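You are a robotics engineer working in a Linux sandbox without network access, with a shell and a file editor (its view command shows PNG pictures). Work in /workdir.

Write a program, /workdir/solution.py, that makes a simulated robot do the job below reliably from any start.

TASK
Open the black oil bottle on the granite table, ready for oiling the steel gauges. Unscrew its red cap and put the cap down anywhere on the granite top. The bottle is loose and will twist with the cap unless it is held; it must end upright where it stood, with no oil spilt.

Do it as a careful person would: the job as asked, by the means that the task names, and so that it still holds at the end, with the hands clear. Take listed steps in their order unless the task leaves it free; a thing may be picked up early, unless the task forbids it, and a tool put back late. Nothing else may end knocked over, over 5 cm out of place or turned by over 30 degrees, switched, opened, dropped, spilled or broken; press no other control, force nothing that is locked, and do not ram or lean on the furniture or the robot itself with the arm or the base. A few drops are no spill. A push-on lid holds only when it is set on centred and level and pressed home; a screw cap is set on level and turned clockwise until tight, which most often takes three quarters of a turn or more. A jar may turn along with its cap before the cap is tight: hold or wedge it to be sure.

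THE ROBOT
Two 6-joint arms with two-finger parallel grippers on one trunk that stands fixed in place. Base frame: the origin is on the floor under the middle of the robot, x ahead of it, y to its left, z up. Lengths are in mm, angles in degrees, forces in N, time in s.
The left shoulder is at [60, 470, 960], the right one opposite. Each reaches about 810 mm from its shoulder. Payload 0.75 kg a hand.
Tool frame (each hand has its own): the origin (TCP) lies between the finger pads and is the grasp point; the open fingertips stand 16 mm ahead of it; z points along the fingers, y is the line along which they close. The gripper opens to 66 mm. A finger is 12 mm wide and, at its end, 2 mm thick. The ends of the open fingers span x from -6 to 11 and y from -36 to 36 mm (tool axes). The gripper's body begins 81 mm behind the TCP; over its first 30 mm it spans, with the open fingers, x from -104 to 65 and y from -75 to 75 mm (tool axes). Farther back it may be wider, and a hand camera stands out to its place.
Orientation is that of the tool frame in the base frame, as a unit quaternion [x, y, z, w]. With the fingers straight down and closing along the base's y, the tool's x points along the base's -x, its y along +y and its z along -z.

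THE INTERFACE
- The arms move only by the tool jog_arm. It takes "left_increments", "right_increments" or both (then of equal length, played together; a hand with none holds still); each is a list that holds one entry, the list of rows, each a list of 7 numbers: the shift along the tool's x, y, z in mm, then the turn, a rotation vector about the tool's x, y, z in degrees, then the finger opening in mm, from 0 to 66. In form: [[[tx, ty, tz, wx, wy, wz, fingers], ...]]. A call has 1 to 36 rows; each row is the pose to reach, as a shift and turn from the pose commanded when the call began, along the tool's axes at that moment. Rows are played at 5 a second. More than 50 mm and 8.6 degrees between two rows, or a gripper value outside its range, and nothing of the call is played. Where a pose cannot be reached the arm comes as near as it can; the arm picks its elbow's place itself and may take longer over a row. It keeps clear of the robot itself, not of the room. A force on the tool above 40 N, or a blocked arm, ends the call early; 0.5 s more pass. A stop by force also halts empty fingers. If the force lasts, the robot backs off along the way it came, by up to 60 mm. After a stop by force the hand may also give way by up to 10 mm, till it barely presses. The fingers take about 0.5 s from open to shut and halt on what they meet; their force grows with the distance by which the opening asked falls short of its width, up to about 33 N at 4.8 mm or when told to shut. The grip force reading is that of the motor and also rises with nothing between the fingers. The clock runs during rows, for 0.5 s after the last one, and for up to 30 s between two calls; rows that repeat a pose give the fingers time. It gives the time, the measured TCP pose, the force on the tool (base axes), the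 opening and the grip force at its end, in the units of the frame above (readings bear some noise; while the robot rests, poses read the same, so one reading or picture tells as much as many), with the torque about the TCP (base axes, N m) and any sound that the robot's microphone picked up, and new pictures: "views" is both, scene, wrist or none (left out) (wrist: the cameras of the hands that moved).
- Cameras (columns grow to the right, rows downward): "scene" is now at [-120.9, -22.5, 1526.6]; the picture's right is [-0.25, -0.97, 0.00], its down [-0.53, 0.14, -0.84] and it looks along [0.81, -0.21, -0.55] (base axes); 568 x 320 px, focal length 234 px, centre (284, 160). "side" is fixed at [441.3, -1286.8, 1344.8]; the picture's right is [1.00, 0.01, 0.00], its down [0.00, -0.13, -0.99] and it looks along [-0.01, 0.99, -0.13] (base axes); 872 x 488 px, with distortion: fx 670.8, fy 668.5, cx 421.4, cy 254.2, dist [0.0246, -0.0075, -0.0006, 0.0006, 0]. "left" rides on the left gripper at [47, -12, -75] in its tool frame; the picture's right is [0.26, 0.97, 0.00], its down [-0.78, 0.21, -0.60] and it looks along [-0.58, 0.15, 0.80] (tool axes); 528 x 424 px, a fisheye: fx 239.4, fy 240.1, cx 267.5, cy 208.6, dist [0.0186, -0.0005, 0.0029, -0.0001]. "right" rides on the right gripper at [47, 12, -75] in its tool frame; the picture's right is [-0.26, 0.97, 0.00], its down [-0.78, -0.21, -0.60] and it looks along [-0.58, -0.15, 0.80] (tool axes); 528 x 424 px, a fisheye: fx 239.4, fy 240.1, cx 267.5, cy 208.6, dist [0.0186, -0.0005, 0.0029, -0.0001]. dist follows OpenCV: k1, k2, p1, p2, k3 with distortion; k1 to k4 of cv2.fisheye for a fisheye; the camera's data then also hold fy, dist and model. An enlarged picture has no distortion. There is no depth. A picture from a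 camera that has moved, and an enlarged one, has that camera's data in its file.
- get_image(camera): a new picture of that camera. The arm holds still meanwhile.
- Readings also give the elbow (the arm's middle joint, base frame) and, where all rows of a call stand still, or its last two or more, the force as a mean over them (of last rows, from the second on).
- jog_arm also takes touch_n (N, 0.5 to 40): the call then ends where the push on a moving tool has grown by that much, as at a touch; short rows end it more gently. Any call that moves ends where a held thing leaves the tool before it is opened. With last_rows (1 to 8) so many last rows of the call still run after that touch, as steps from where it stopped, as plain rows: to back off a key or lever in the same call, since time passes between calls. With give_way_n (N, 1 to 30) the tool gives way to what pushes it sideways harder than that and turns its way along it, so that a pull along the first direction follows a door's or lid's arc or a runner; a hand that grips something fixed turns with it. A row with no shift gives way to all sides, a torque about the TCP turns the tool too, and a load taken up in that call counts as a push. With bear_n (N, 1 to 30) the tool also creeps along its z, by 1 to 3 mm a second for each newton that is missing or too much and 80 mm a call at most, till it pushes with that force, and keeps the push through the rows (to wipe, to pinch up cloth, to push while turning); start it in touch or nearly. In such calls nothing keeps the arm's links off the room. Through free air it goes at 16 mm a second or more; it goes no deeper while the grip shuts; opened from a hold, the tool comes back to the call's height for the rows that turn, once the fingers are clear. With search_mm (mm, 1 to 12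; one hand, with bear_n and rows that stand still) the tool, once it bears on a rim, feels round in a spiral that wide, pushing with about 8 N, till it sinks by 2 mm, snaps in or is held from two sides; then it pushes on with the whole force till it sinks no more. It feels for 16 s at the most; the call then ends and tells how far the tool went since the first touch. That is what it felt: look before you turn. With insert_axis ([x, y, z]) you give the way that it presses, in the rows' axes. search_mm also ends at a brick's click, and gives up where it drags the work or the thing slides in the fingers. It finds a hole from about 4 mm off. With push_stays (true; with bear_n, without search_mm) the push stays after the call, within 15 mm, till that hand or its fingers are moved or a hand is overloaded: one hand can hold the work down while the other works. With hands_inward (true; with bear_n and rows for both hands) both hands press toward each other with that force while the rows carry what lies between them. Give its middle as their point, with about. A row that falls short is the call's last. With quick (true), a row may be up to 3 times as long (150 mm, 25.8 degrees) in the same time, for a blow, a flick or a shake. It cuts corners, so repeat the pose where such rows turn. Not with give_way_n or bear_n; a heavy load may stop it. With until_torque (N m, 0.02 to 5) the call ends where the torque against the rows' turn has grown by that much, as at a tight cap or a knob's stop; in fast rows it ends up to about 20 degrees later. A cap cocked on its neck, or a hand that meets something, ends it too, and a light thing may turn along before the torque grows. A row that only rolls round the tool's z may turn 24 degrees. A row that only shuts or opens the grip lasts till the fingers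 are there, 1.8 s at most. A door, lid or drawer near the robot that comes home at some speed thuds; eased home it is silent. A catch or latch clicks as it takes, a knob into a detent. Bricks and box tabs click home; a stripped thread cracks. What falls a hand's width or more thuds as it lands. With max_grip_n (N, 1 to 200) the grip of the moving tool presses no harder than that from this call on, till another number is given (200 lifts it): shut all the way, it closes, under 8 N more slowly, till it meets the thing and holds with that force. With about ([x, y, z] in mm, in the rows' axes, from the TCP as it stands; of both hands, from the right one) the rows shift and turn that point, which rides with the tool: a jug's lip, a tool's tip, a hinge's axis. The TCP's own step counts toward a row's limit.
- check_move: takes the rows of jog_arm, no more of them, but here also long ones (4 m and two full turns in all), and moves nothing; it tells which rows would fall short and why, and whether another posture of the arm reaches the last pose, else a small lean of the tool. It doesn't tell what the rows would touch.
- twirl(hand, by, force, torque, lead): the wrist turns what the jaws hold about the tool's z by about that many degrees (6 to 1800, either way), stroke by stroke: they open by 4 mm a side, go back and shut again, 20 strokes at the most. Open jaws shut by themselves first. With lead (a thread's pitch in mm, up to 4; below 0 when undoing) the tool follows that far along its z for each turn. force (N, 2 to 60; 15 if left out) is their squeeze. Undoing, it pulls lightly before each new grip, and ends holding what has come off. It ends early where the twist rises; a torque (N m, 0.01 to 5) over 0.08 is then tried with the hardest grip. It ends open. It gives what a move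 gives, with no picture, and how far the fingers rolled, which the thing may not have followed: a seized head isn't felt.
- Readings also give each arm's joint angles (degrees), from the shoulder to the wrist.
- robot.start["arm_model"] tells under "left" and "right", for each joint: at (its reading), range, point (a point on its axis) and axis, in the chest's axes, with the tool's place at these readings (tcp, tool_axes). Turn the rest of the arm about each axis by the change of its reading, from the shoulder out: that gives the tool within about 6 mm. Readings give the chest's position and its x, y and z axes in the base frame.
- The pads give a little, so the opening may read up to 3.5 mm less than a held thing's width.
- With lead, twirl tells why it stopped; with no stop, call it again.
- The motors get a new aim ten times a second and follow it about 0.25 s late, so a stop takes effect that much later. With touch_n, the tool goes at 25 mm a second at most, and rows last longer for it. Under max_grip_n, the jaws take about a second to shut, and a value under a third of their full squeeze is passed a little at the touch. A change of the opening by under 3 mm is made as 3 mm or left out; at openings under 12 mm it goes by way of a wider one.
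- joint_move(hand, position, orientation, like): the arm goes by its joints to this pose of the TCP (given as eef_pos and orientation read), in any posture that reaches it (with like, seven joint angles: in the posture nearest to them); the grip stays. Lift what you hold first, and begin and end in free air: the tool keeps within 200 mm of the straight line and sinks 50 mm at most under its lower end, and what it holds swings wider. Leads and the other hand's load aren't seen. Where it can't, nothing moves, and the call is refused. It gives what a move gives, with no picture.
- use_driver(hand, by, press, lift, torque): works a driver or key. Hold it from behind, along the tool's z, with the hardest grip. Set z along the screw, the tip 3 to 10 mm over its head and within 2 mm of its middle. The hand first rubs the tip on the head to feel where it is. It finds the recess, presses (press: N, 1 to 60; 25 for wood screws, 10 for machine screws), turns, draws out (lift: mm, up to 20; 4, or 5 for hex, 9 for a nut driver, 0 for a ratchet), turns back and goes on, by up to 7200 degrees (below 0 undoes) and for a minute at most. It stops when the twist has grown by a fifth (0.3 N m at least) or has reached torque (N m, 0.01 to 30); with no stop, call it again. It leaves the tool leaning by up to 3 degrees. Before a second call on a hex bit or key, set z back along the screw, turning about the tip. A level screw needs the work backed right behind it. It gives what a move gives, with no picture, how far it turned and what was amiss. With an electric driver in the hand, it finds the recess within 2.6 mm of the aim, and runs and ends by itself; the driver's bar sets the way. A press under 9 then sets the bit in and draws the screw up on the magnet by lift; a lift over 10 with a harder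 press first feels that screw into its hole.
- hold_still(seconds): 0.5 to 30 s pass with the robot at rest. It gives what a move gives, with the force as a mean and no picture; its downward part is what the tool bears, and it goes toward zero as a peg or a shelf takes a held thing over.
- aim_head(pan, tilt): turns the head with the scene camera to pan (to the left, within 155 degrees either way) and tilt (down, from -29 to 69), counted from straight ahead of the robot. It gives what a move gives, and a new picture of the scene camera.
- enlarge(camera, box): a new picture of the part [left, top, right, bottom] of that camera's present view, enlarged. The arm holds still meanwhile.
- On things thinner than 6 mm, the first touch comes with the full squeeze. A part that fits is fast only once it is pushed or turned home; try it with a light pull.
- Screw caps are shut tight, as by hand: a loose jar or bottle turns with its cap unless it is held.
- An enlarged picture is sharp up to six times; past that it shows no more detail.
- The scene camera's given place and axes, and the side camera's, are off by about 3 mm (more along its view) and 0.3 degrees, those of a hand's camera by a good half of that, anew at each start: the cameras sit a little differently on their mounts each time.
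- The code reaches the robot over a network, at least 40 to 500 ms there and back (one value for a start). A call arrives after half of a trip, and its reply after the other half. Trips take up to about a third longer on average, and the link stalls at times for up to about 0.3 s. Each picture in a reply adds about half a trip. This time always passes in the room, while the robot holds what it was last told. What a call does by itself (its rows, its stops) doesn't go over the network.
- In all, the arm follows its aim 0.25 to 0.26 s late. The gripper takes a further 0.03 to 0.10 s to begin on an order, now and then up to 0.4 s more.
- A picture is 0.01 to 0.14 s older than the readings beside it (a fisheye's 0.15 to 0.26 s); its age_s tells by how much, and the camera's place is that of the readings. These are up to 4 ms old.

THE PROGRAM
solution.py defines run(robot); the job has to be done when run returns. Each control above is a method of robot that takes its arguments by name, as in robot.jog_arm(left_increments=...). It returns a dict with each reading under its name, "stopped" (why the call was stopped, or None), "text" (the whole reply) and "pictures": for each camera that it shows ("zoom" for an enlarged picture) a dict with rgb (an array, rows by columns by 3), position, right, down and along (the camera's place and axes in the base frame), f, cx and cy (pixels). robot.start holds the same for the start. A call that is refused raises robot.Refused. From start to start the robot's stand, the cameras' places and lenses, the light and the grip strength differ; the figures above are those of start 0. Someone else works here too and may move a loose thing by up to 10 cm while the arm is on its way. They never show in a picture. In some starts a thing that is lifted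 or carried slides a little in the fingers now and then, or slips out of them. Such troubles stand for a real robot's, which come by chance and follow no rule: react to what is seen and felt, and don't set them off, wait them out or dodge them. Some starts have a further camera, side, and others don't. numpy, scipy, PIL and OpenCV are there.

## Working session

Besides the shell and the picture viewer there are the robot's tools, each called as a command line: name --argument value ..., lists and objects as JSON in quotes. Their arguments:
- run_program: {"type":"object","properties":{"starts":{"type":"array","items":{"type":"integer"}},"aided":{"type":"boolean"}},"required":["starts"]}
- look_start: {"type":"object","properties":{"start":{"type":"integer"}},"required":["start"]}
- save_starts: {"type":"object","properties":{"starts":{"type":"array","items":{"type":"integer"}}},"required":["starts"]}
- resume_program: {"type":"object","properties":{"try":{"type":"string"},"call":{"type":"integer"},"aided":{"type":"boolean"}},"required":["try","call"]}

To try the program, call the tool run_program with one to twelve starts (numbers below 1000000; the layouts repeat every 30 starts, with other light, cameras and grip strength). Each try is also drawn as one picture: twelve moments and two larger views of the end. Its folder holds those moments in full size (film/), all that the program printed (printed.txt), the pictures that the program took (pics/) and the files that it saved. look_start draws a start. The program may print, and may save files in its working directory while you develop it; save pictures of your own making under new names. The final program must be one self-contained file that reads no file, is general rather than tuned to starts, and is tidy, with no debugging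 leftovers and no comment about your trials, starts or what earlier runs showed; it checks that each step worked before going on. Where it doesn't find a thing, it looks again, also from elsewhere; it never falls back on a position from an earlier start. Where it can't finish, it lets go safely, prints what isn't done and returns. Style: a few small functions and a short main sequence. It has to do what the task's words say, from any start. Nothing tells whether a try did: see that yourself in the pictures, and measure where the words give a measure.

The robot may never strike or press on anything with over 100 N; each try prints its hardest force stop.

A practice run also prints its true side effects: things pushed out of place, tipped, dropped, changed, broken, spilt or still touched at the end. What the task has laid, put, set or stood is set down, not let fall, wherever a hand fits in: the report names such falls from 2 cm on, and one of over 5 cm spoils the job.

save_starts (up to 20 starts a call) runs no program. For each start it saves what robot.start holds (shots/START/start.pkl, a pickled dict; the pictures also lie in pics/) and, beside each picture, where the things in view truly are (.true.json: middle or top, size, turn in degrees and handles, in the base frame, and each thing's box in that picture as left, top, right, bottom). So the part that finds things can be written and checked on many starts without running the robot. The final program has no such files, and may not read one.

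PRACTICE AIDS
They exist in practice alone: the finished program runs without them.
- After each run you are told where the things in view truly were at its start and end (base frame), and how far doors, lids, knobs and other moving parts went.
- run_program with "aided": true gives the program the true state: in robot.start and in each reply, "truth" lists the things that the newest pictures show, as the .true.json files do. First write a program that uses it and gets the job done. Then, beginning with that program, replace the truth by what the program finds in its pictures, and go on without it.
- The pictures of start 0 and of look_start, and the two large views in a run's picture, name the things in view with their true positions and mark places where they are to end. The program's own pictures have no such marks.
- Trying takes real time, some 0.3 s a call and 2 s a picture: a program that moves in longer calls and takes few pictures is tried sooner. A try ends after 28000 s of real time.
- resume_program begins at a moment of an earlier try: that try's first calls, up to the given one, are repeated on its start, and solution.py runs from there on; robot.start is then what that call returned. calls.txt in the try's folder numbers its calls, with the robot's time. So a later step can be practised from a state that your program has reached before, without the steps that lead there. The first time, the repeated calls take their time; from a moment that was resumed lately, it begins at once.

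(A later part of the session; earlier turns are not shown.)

run_program --starts '[2,4,5,8,13,14,15,16]' --aided true

```text
start 2: the program ran to its end; ended at 412 s after 267 calls; force stops 1, the hardest at 40 N; side effects: way oil was pushed out of place; picture: runs/012_start2/film.png
truly, at the start (base frame, mm): slideway oil bottle middle [580.0, 0.0, 991.0], turned 0.0 degrees; sponge middle [450.0, -180.0, 896.0]; try square middle [650.0, -330.0, 884.0], turned -90.0 degrees
truly, at the end (base frame, mm): slideway oil bottle middle [623.0, 43.0, 991.0], turned -2.0 degrees; sponge middle [450.0, -180.0, 896.0]; try square middle [650.0, -330.0, 884.0], turned -90.0 degrees
Starting afresh: the right arm was stopped: stopped in row 4 (right hand): the force on the tool passed its limit at 40 N (the readings are from after the stop); the commanded pose is now the measured one

start 4: the program ran to its end; ended at 278 s after 186 calls; force stops 0; side effects: way oil was pushed out of place; picture: runs/012_start4/film.png
truly, at the start (base frame, mm): slideway oil bottle middle [580.0, 50.0, 991.0], turned 0.0 degrees; lid middle [580.0, 50.0, 1095.0], turned 0.0 degrees
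truly, at the end (base frame, mm): slideway oil bottle middle [661.0, 17.0, 991.0], turned -5.0 degrees; lid middle [491.0, -291.0, 891.0], turned -114.0 degrees

start 5: the program ran to its end; ended at 259 s after 156 calls; force stops 0; side effects: way oil was pushed out of place; picture: runs/012_start5/film.png
truly, at the start (base frame, mm): slideway oil bottle middle [580.0, 0.0, 991.0], turned 0.0 degrees; sponge middle [450.0, -180.0, 896.0]; try square middle [650.0, -330.0, 884.0], turned -90.0 degrees
truly, at the end (base frame, mm): slideway oil bottle middle [639.0, -40.0, 991.0], turned -3.0 degrees; sponge middle [450.0, -180.0, 896.0]; try square middle [650.0, -330.0, 884.0], turned -90.0 degrees

start 8: the program ran to its end; ended at 371 s after 264 calls; force stops 1, the hardest at 40 N; side effects: way oil was pushed out of place; picture: runs/012_start8/film.png
truly, at the start (base frame, mm): slideway oil bottle middle [580.0, 0.0, 991.0], turned 0.0 degrees; sponge middle [450.0, -180.0, 896.0]; try square middle [650.0, -330.0, 884.0], turned -90.0 degrees
truly, at the end (base frame, mm): slideway oil bottle middle [638.0, 32.0, 991.0], turned -1.0 degrees; sponge middle [450.0, -180.0, 896.0]; try square middle [650.0, -330.0, 884.0], turned -90.0 degrees
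Starting afresh: the right arm was stopped: stopped in row 4 (right hand): the force on the tool passed its limit at 40 N (the readings are from after the stop); the commanded pose is now the measured one

start 13: the program ran to its end; ended at 363 s after 258 calls; force stops 0; side effects: way oil was pushed out of place; picture: runs/012_start13/film.png
truly, at the start (base frame, mm): slideway oil bottle middle [580.0, 0.0, 991.0], turned 0.0 degrees; sponge middle [450.0, -180.0, 896.0]; try square middle [650.0, -330.0, 884.0], turned -90.0 degrees
truly, at the end (base frame, mm): slideway oil bottle middle [658.0, -18.0, 991.0], turned -7.0 degrees; sponge middle [450.0, -180.0, 896.0]; try square middle [650.0, -330.0, 884.0], turned -90.0 degrees

start 14: the program ran to its end; ended at 229 s after 149 calls; force stops 0; side effects: way oil was pushed out of place; picture: runs/012_start14/film.png
truly, at the start (base frame, mm): slideway oil bottle middle [580.0, 0.0, 991.0], turned 0.0 degrees; sponge middle [450.0, -180.0, 896.0]; try square middle [650.0, -330.0, 884.0], turned -90.0 degrees
truly, at the end (base frame, mm): slideway oil bottle middle [648.0, 15.0, 991.0], turned -1.0 degrees; sponge middle [450.0, -180.0, 896.0]

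start 15: the program ran to its end; ended at 350 s after 219 calls; force stops 1, the hardest at 40 N; side effects: way oil was pushed out of place; picture: runs/012_start15/film.png
truly, at the start (base frame, mm): slideway oil bottle middle [580.0, 0.0, 991.0], turned 0.0 degrees; sponge middle [450.0, -180.0, 896.0]; try square middle [650.0, -330.0, 884.0], turned -90.0 degrees
truly, at the end (base frame, mm): slideway oil bottle middle [621.0, -61.0, 991.0], turned 3.0 degrees; sponge middle [450.0, -180.0, 896.0]; try square middle [650.0, -330.0, 884.0], turned -90.0 degrees
Starting afresh: the left arm was stopped: stopped in row 3 (left hand): the force on the tool passed its limit at 40 N (the readings are from after the stop); the commanded pose is now the measured one
Starting afresh: the cap has fallen where it cannot be picked up safely
Starting afresh: the cap has fallen where it cannot be picked up safely
Starting afresh: the cap has fallen where it cannot be picked up safely
Starting afresh: the cap has fallen where it cannot be picked up safely
Starting afresh: the cap has fallen where it cannot be picked up safely
Not done: the cap has fallen where it cannot be picked up safely

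start 16: the program ran to its end; ended at 219 s after 140 calls; force stops 0; side effects: way oil was pushed out of place; picture: runs/012_start16/film.png
truly, at the start (base frame, mm): slideway oil bottle middle [580.0, 0.0, 991.0], turned 0.0 degrees; sponge middle [450.0, -180.0, 896.0]; try square middle [650.0, -330.0, 884.0], turned -90.0 degrees
truly, at the end (base frame, mm): slideway oil bottle middle [625.0, -57.0, 991.0], turned -2.0 degrees; sponge middle [450.0, -180.0, 896.0]; try square middle [650.0, -330.0, 884.0], turned -90.0 degrees
```

```bash
cd /workdir/runs; for s in 2 4 5 8 13 14 15 16; do echo "== $s"; awk '/TRUTH/{t=$0} /PRESLIDE|JOB|PLAN|RANGE|STOP|SPOT|LIFTED|LETGO|PRINT|CAP|INPLACE/{print substr($0,1,90), "   ", substr(t,index(t,"TRUTH")+6,110)}' 012_start$s/dbg.txt | head -16; done
```

```text
== 2
[4] PRESLIDE left -0.0 [60.5 62.7  0. ]     [('sli', [580.0, 0.0, 991.0], 0.0, 0)]
[31] JOB     [('sli', [635.0, 53.0, 991.0], -1.0, 0)]
[35] PLAN hold left -0.0 [-60. -40.   0.]     [('sli', [635.0, 53.0, 991.0], -1.0, 0)]
[59] SPOT [ 669.8 -160.6  889.8]     [('sli', [586.0, 26.0, 992.0], 0.0, 1), ('lid', [585.0, 25.0, 1096.0], 0.0, 1)]
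[69] RANGE 40 48     [('sli', [586.0, 27.0, 992.0], 0.0, 0), ('lid', [586.0, 26.0, 1096.0], 0.0, 0)]
[130] STOP jog_arm stopped in row 4 (right hand): the force on the tool passed its limit a     [('sli', [586.0, 28.0, 992.0], 1.0, 0), ('lid', [586.0, 27.0, 1096.0], 35.0, 0)]
[135] LETGO     [('sli', [586.0, 28.0, 992.0], 1.0, 0), ('lid', [586.0, 28.0, 1096.0], 43.0, 0)]
[140] PRINT Starting afresh: the right arm was stopped: stopped in row 4 (right hand): the     [('sli', [630.0, 49.0, 991.0], -1.0, 0)]
[144] PLAN hold left -0.0 [-60. -60.   0.]     [('sli', [630.0, 49.0, 991.0], -1.0, 0)]
[178] SPOT [ 667.1 -183.9  885.7]     [('sli', [574.0, -4.0, 992.0], -1.0, 0), ('lid', [574.0, -4.0, 1096.0], 41.0, 0)]
[188] RANGE 27 59     [('sli', [574.0, -4.0, 992.0], -1.0, 0), ('lid', [574.0, -4.0, 1096.0], 41.0, 0)]
[247] LIFTED None     [('sli', [573.0, -3.0, 992.0], 0.0, 0), ('lid', [575.0, -1.0, 1137.0], -81.0, 1)]
[259] LETGO     [('sli', [573.0, -4.0, 992.0], -1.0, 0), ('lid', [672.0, -181.0, 891.0], -99.0, 0)]
[265] CAP [ 680.4 -178.6  898.8]     [('sli', [623.0, 43.0, 991.0], -2.0, 0)]
[267] INPLACE True     [('sli', [623.0, 43.0, 991.0], -2.0, 0)]
== 4
[4] PRESLIDE left -4.0 [ 87.4 -21.3   0. ]     [('sli', [580.0, 50.0, 991.0], 0.0, 0)]
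[30] JOB     [('sli', [667.0, 29.0, 991.0], 0.0, 0)]
[34] PLAN hold left -8.0 [-60. -60.   0.]     [('sli', [667.0, 29.0, 991.0], 0.0, 0)]
[59] SPOT [ 504.1 -291.4  876.7]     [('sli', [613.0, -23.0, 992.0], 1.0, 0), ('lid', [613.0, -24.0, 1096.0], 1.0, 0)]
[69] RANGE 26 50     [('sli', [613.0, -24.0, 992.0], 1.0, 0), ('lid', [614.0, -25.0, 1096.0], 1.0, 0)]
[165] LIFTED None     [('sli', [614.0, -25.0, 992.0], -3.0, 0), ('lid', [619.0, -30.0, 1134.0], -101.0, 2)]
[177] LETGO     [('sli', [614.0, -25.0, 992.0], -3.0, 0), ('lid', [491.0, -291.0, 891.0], -114.0, 0)]
[184] CAP [ 506.9 -301.8  888.5]     [('sli', [661.0, 17.0, 991.0], -5.0, 0), ('lid', [491.0, -291.0, 891.0], -114.0, 0)]
[186] INPLACE True     [('sli', [661.0, 17.0, 991.0], -5.0, 0), ('lid', [491.0, -291.0, 891.0], -114.0, 0)]
== 5
[4] PRESLIDE right 0.0 [ 66.1 -44.1   0. ]     [('sli', [580.0, 0.0, 991.0], 0.0, 0)]
[28] JOB     [('sli', [642.0, -37.0, 991.0], 0.0, 0)]
[32] PLAN hold left -8.0 [-20.   0.   0.]     [('sli', [642.0, -37.0, 991.0], 0.0, 0)]
[55] SPOT [ 666.9 -197.8  883.7]     [('sli', [628.0, -32.0, 991.0], -1.0, 0), ('lid', [628.0, -32.0, 1095.0], -1.0, 0)]
[65] RANGE 22 54     [('sli', [628.0, -32.0, 991.0], -1.0, 0), ('lid', [628.0, -32.0, 1095.0], -1.0, 0)]
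[138] LIFTED None     [('sli', [627.0, -33.0, 991.0], -2.0, 0), ('lid', [631.0, -38.0, 1133.0], -85.0, 0)]
[148] LETGO     [('sli', [627.0, -33.0, 992.0], -2.0, 0), ('lid', [676.0, -210.0, 891.0], -106.0, 0)]
[154] CAP [ 680.1 -210.6  895.5]     [('sli', [639.0, -40.0, 991.0], -3.0, 0)]
[156] INPLACE True     [('sli', [639.0, -40.0, 991.0], -3.0, 0)]
== 8
[4] PRESLIDE left -0.0 [71.8 56.6  0. ]     [('sli', [580.0, 0.0, 991.0], 0.0, 0)]
[27] JOB     [('sli', [647.0, 47.0, 991.0], 0.0, 0)]
[31] PLAN hold left -0.0 [-60. -40.   0.]     [('sli', [647.0, 47.0, 991.0], 0.0, 0)]
[52] SPOT [ 673.7 -170.2  884.7]     [('sli', [598.0, 17.0, 992.0], 1.0, 1), ('lid', [597.0, 16.0, 1096.0], 1.0, 1)]
[62] RANGE 37 49     [('sli', [598.0, 17.0, 992.0], 1.0, 1), ('lid', [598.0, 16.0, 1096.0], 1.0, 1)]
[94] STOP jog_arm stopped in row 4 (right hand): the force on the tool passed its limit at     [('sli', [598.0, 16.0, 992.0], 1.0, 0), ('lid', [598.0, 16.0, 1096.0], 35.0, 0)]
[99] LETGO     [('sli', [599.0, 17.0, 992.0], 1.0, 1), ('lid', [599.0, 16.0, 1096.0], 41.0, 1)]
[104] PRINT Starting afresh: the right arm was stopped: stopped in row 4 (right hand): the     [('sli', [643.0, 40.0, 991.0], -1.0, 0)]
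[108] PLAN hold left -0.0 [-60. -40.   0.]     [('sli', [643.0, 40.0, 991.0], -1.0, 0)]
[130] SPOT [ 666.3 -174.1  883.8]     [('sli', [590.0, 5.0, 992.0], 0.0, 0), ('lid', [589.0, 5.0, 1096.0], 40.0, 0)]
[140] RANGE 33 53     [('sli', [590.0, 6.0, 992.0], 1.0, 0), ('lid', [589.0, 6.0, 1096.0], 40.0, 0)]
[243] LIFTED None     [('sli', [589.0, 5.0, 992.0], 0.0, 0), ('lid', [592.0, 5.0, 1134.0], -98.0, 1)]
[255] LETGO     [('sli', [589.0, 5.0, 992.0], 0.0, 0), ('lid', [678.0, -175.0, 891.0], -115.0, 0)]
[262] CAP [ 683.6 -175.6  894.9]     [('sli', [638.0, 32.0, 991.0], -1.0, 0)]
[264] INPLACE True     [('sli', [638.0, 32.0, 991.0], -1.0, 0)]
== 13
[4] PRESLIDE right 4.0 [ 81.9 -20.4   0. ]     [('sli', [580.0, 0.0, 991.0], 0.0, 0)]
[26] JOB     [('sli', [660.0, -8.0, 991.0], 1.0, 0)]
[30] PLAN hold left -12.0 [-60. -20.   0.]     [('sli', [660.0, -8.0, 991.0], 1.0, 0)]
[54] SPOT [ 686.7 -189.1  873.4]     [('sli', [608.0, -20.0, 992.0], 0.0, 0), ('lid', [608.0, -20.0, 1096.0], 0.0, 0)]
[64] RANGE 33 45     [('sli', [608.0, -20.0, 992.0], 0.0, 0), ('lid', [608.0, -20.0, 1096.0], 0.0, 0)]
[238] LIFTED None     [('sli', [608.0, -24.0, 992.0], -6.0, 0), ('lid', [610.0, -25.0, 1135.0], -100.0, 1)]
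[250] LETGO     [('sli', [608.0, -24.0, 991.0], -6.0, 0), ('lid', [685.0, -185.0, 891.0], -115.0, 0)]
[256] CAP [ 710.  -185.5  885.2]     [('sli', [658.0, -18.0, 991.0], -7.0, 0)]
[258] INPLACE True     [('sli', [658.0, -18.0, 991.0], -7.0, 0)]
== 14
[4] PRESLIDE left -0.0 [74.9 29.8  0. ]     [('sli', [580.0, 0.0, 991.0], 0.0, 0)]
[27] JOB     [('sli', [652.0, 21.0, 991.0], -1.0, 0)]
[31] PLAN hold left -0.0 [-60. -40.   0.]     [('sli', [652.0, 21.0, 991.0], -1.0, 0)]
[52] SPOT [ 680.3 -184.7  874.1]     [('sli', [599.0, -11.0, 992.0], 0.0, 0), ('lid', [599.0, -11.0, 1096.0], 0.0, 0)]
[62] RANGE 24 56     [('sli', [599.0, -11.0, 992.0], 0.0, 0), ('lid', [599.0, -12.0, 1096.0], 0.0, 0)]
[129] LIFTED None     [('sli', [599.0, -11.0, 992.0], 0.0, 0), ('lid', [600.0, -14.0, 1138.0], -89.0, 1)]
[141] LETGO     [('sli', [599.0, -11.0, 992.0], 0.0, 0), ('lid', [685.0, -183.0, 891.0], -104.0, 0)]
[147] CAP [ 704.5 -182.2  885.4]     [('sli', [648.0, 15.0, 991.0], -1.0, 0)]
[149] INPLACE True     [('sli', [648.0, 15.0, 991.0], -1.0, 0)]
== 15
[4] PRESLIDE right 0.0 [ 48.1 -80.4   0. ]     [('sli', [580.0, 0.0, 991.0], 0.0, 0)]
[33] JOB     [('sli', [625.0, -69.0, 991.0], 1.0, 0)]
[37] PLAN hold right 0.0 [-60.  40.   0.]     [('sli', [625.0, -69.0, 991.0], 1.0, 0)]
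[60] SPOT [644.2 130.4 885.6]     [('sli', [573.0, -34.0, 992.0], 1.0, 0), ('lid', [573.0, -33.0, 1096.0], 1.0, 0)]
[70] RANGE -57 -33     [('sli', [573.0, -34.0, 992.0], 1.0, 0), ('lid', [574.0, -33.0, 1096.0], 1.0, 0)]
[153] LIFTED None     [('sli', [573.0, -34.0, 992.0], 1.0, 0), ('lid', [572.0, -35.0, 1133.0], -94.0, 1)]
[154] STOP jog_arm stopped in row 3 (left hand): the force on the tool passed its limit at     [('sli', [573.0, -34.0, 992.0], 1.0, 0), ('lid', [572.0, -35.0, 1133.0], -94.0, 1)]
[163] LETGO     [('sli', [573.0, -34.0, 992.0], 1.0, 0), ('lid', [830.0, -159.0, 900.0], 129.0, 89)]
[169] PRINT Starting afresh: the left arm was stopped: stopped in row 3 (left hand): the f     [('sli', [621.0, -61.0, 991.0], 3.0, 0)]
[179] CAP [ 860.  -156.9  898.5]     [('sli', [621.0, -61.0, 991.0], 3.0, 0)]
[179] PRINT Starting afresh: the cap has fallen where it cannot be picked up safely     [('sli', [621.0, -61.0, 991.0], 3.0, 0)]
[189] CAP [ 858.9 -155.7  898.5]     [('sli', [621.0, -61.0, 991.0], 3.0, 0)]
[189] PRINT Starting afresh: the cap has fallen where it cannot be picked up safely     [('sli', [621.0, -61.0, 991.0], 3.0, 0)]
[199] CAP [ 860.1 -156.3  898.5]     [('sli', [621.0, -61.0, 991.0], 3.0, 0)]
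[199] PRINT Starting afresh: the cap has fallen where it cannot be picked up safely     [('sli', [621.0, -61.0, 991.0], 3.0, 0)]
[209] CAP [ 856.2 -156.4  898.5]     [('sli', [621.0, -61.0, 991.0], 3.0, 0)]
== 16
[4] PRESLIDE right 0.0 [ 52.3 -66.2   0. ]     [('sli', [580.0, 0.0, 991.0], 0.0, 0)]
[29] JOB     [('sli', [625.0, -54.0, 991.0], 1.0, 0)]
[33] PLAN hold left -12.0 [0. 0. 0.]     [('sli', [625.0, -54.0, 991.0], 1.0, 0)]
[59] SPOT [ 652.2 -215.7  887.4]     [('sli', [626.0, -53.0, 992.0], 0.0, 0), ('lid', [626.0, -53.0, 1096.0], 0.0, 0)]
[69] RANGE 15 59     [('sli', [626.0, -53.0, 992.0], 0.0, 0), ('lid', [626.0, -53.0, 1096.0], 0.0, 0)]
[122] LIFTED None     [('sli', [626.0, -57.0, 992.0], -2.0, 0), ('lid', [630.0, -60.0, 1130.0], -82.0, 0)]
[133] LETGO     [('sli', [625.0, -57.0, 991.0], -2.0, 0), ('lid', [669.0, -221.0, 891.0], -95.0, 0)]
[138] CAP [ 670.9 -219.4  898.9]     [('sli', [625.0, -57.0, 991.0], -2.0, 0)]
[140] INPLACE True     [('sli', [625.0, -57.0, 991.0], -2.0, 0)]
```

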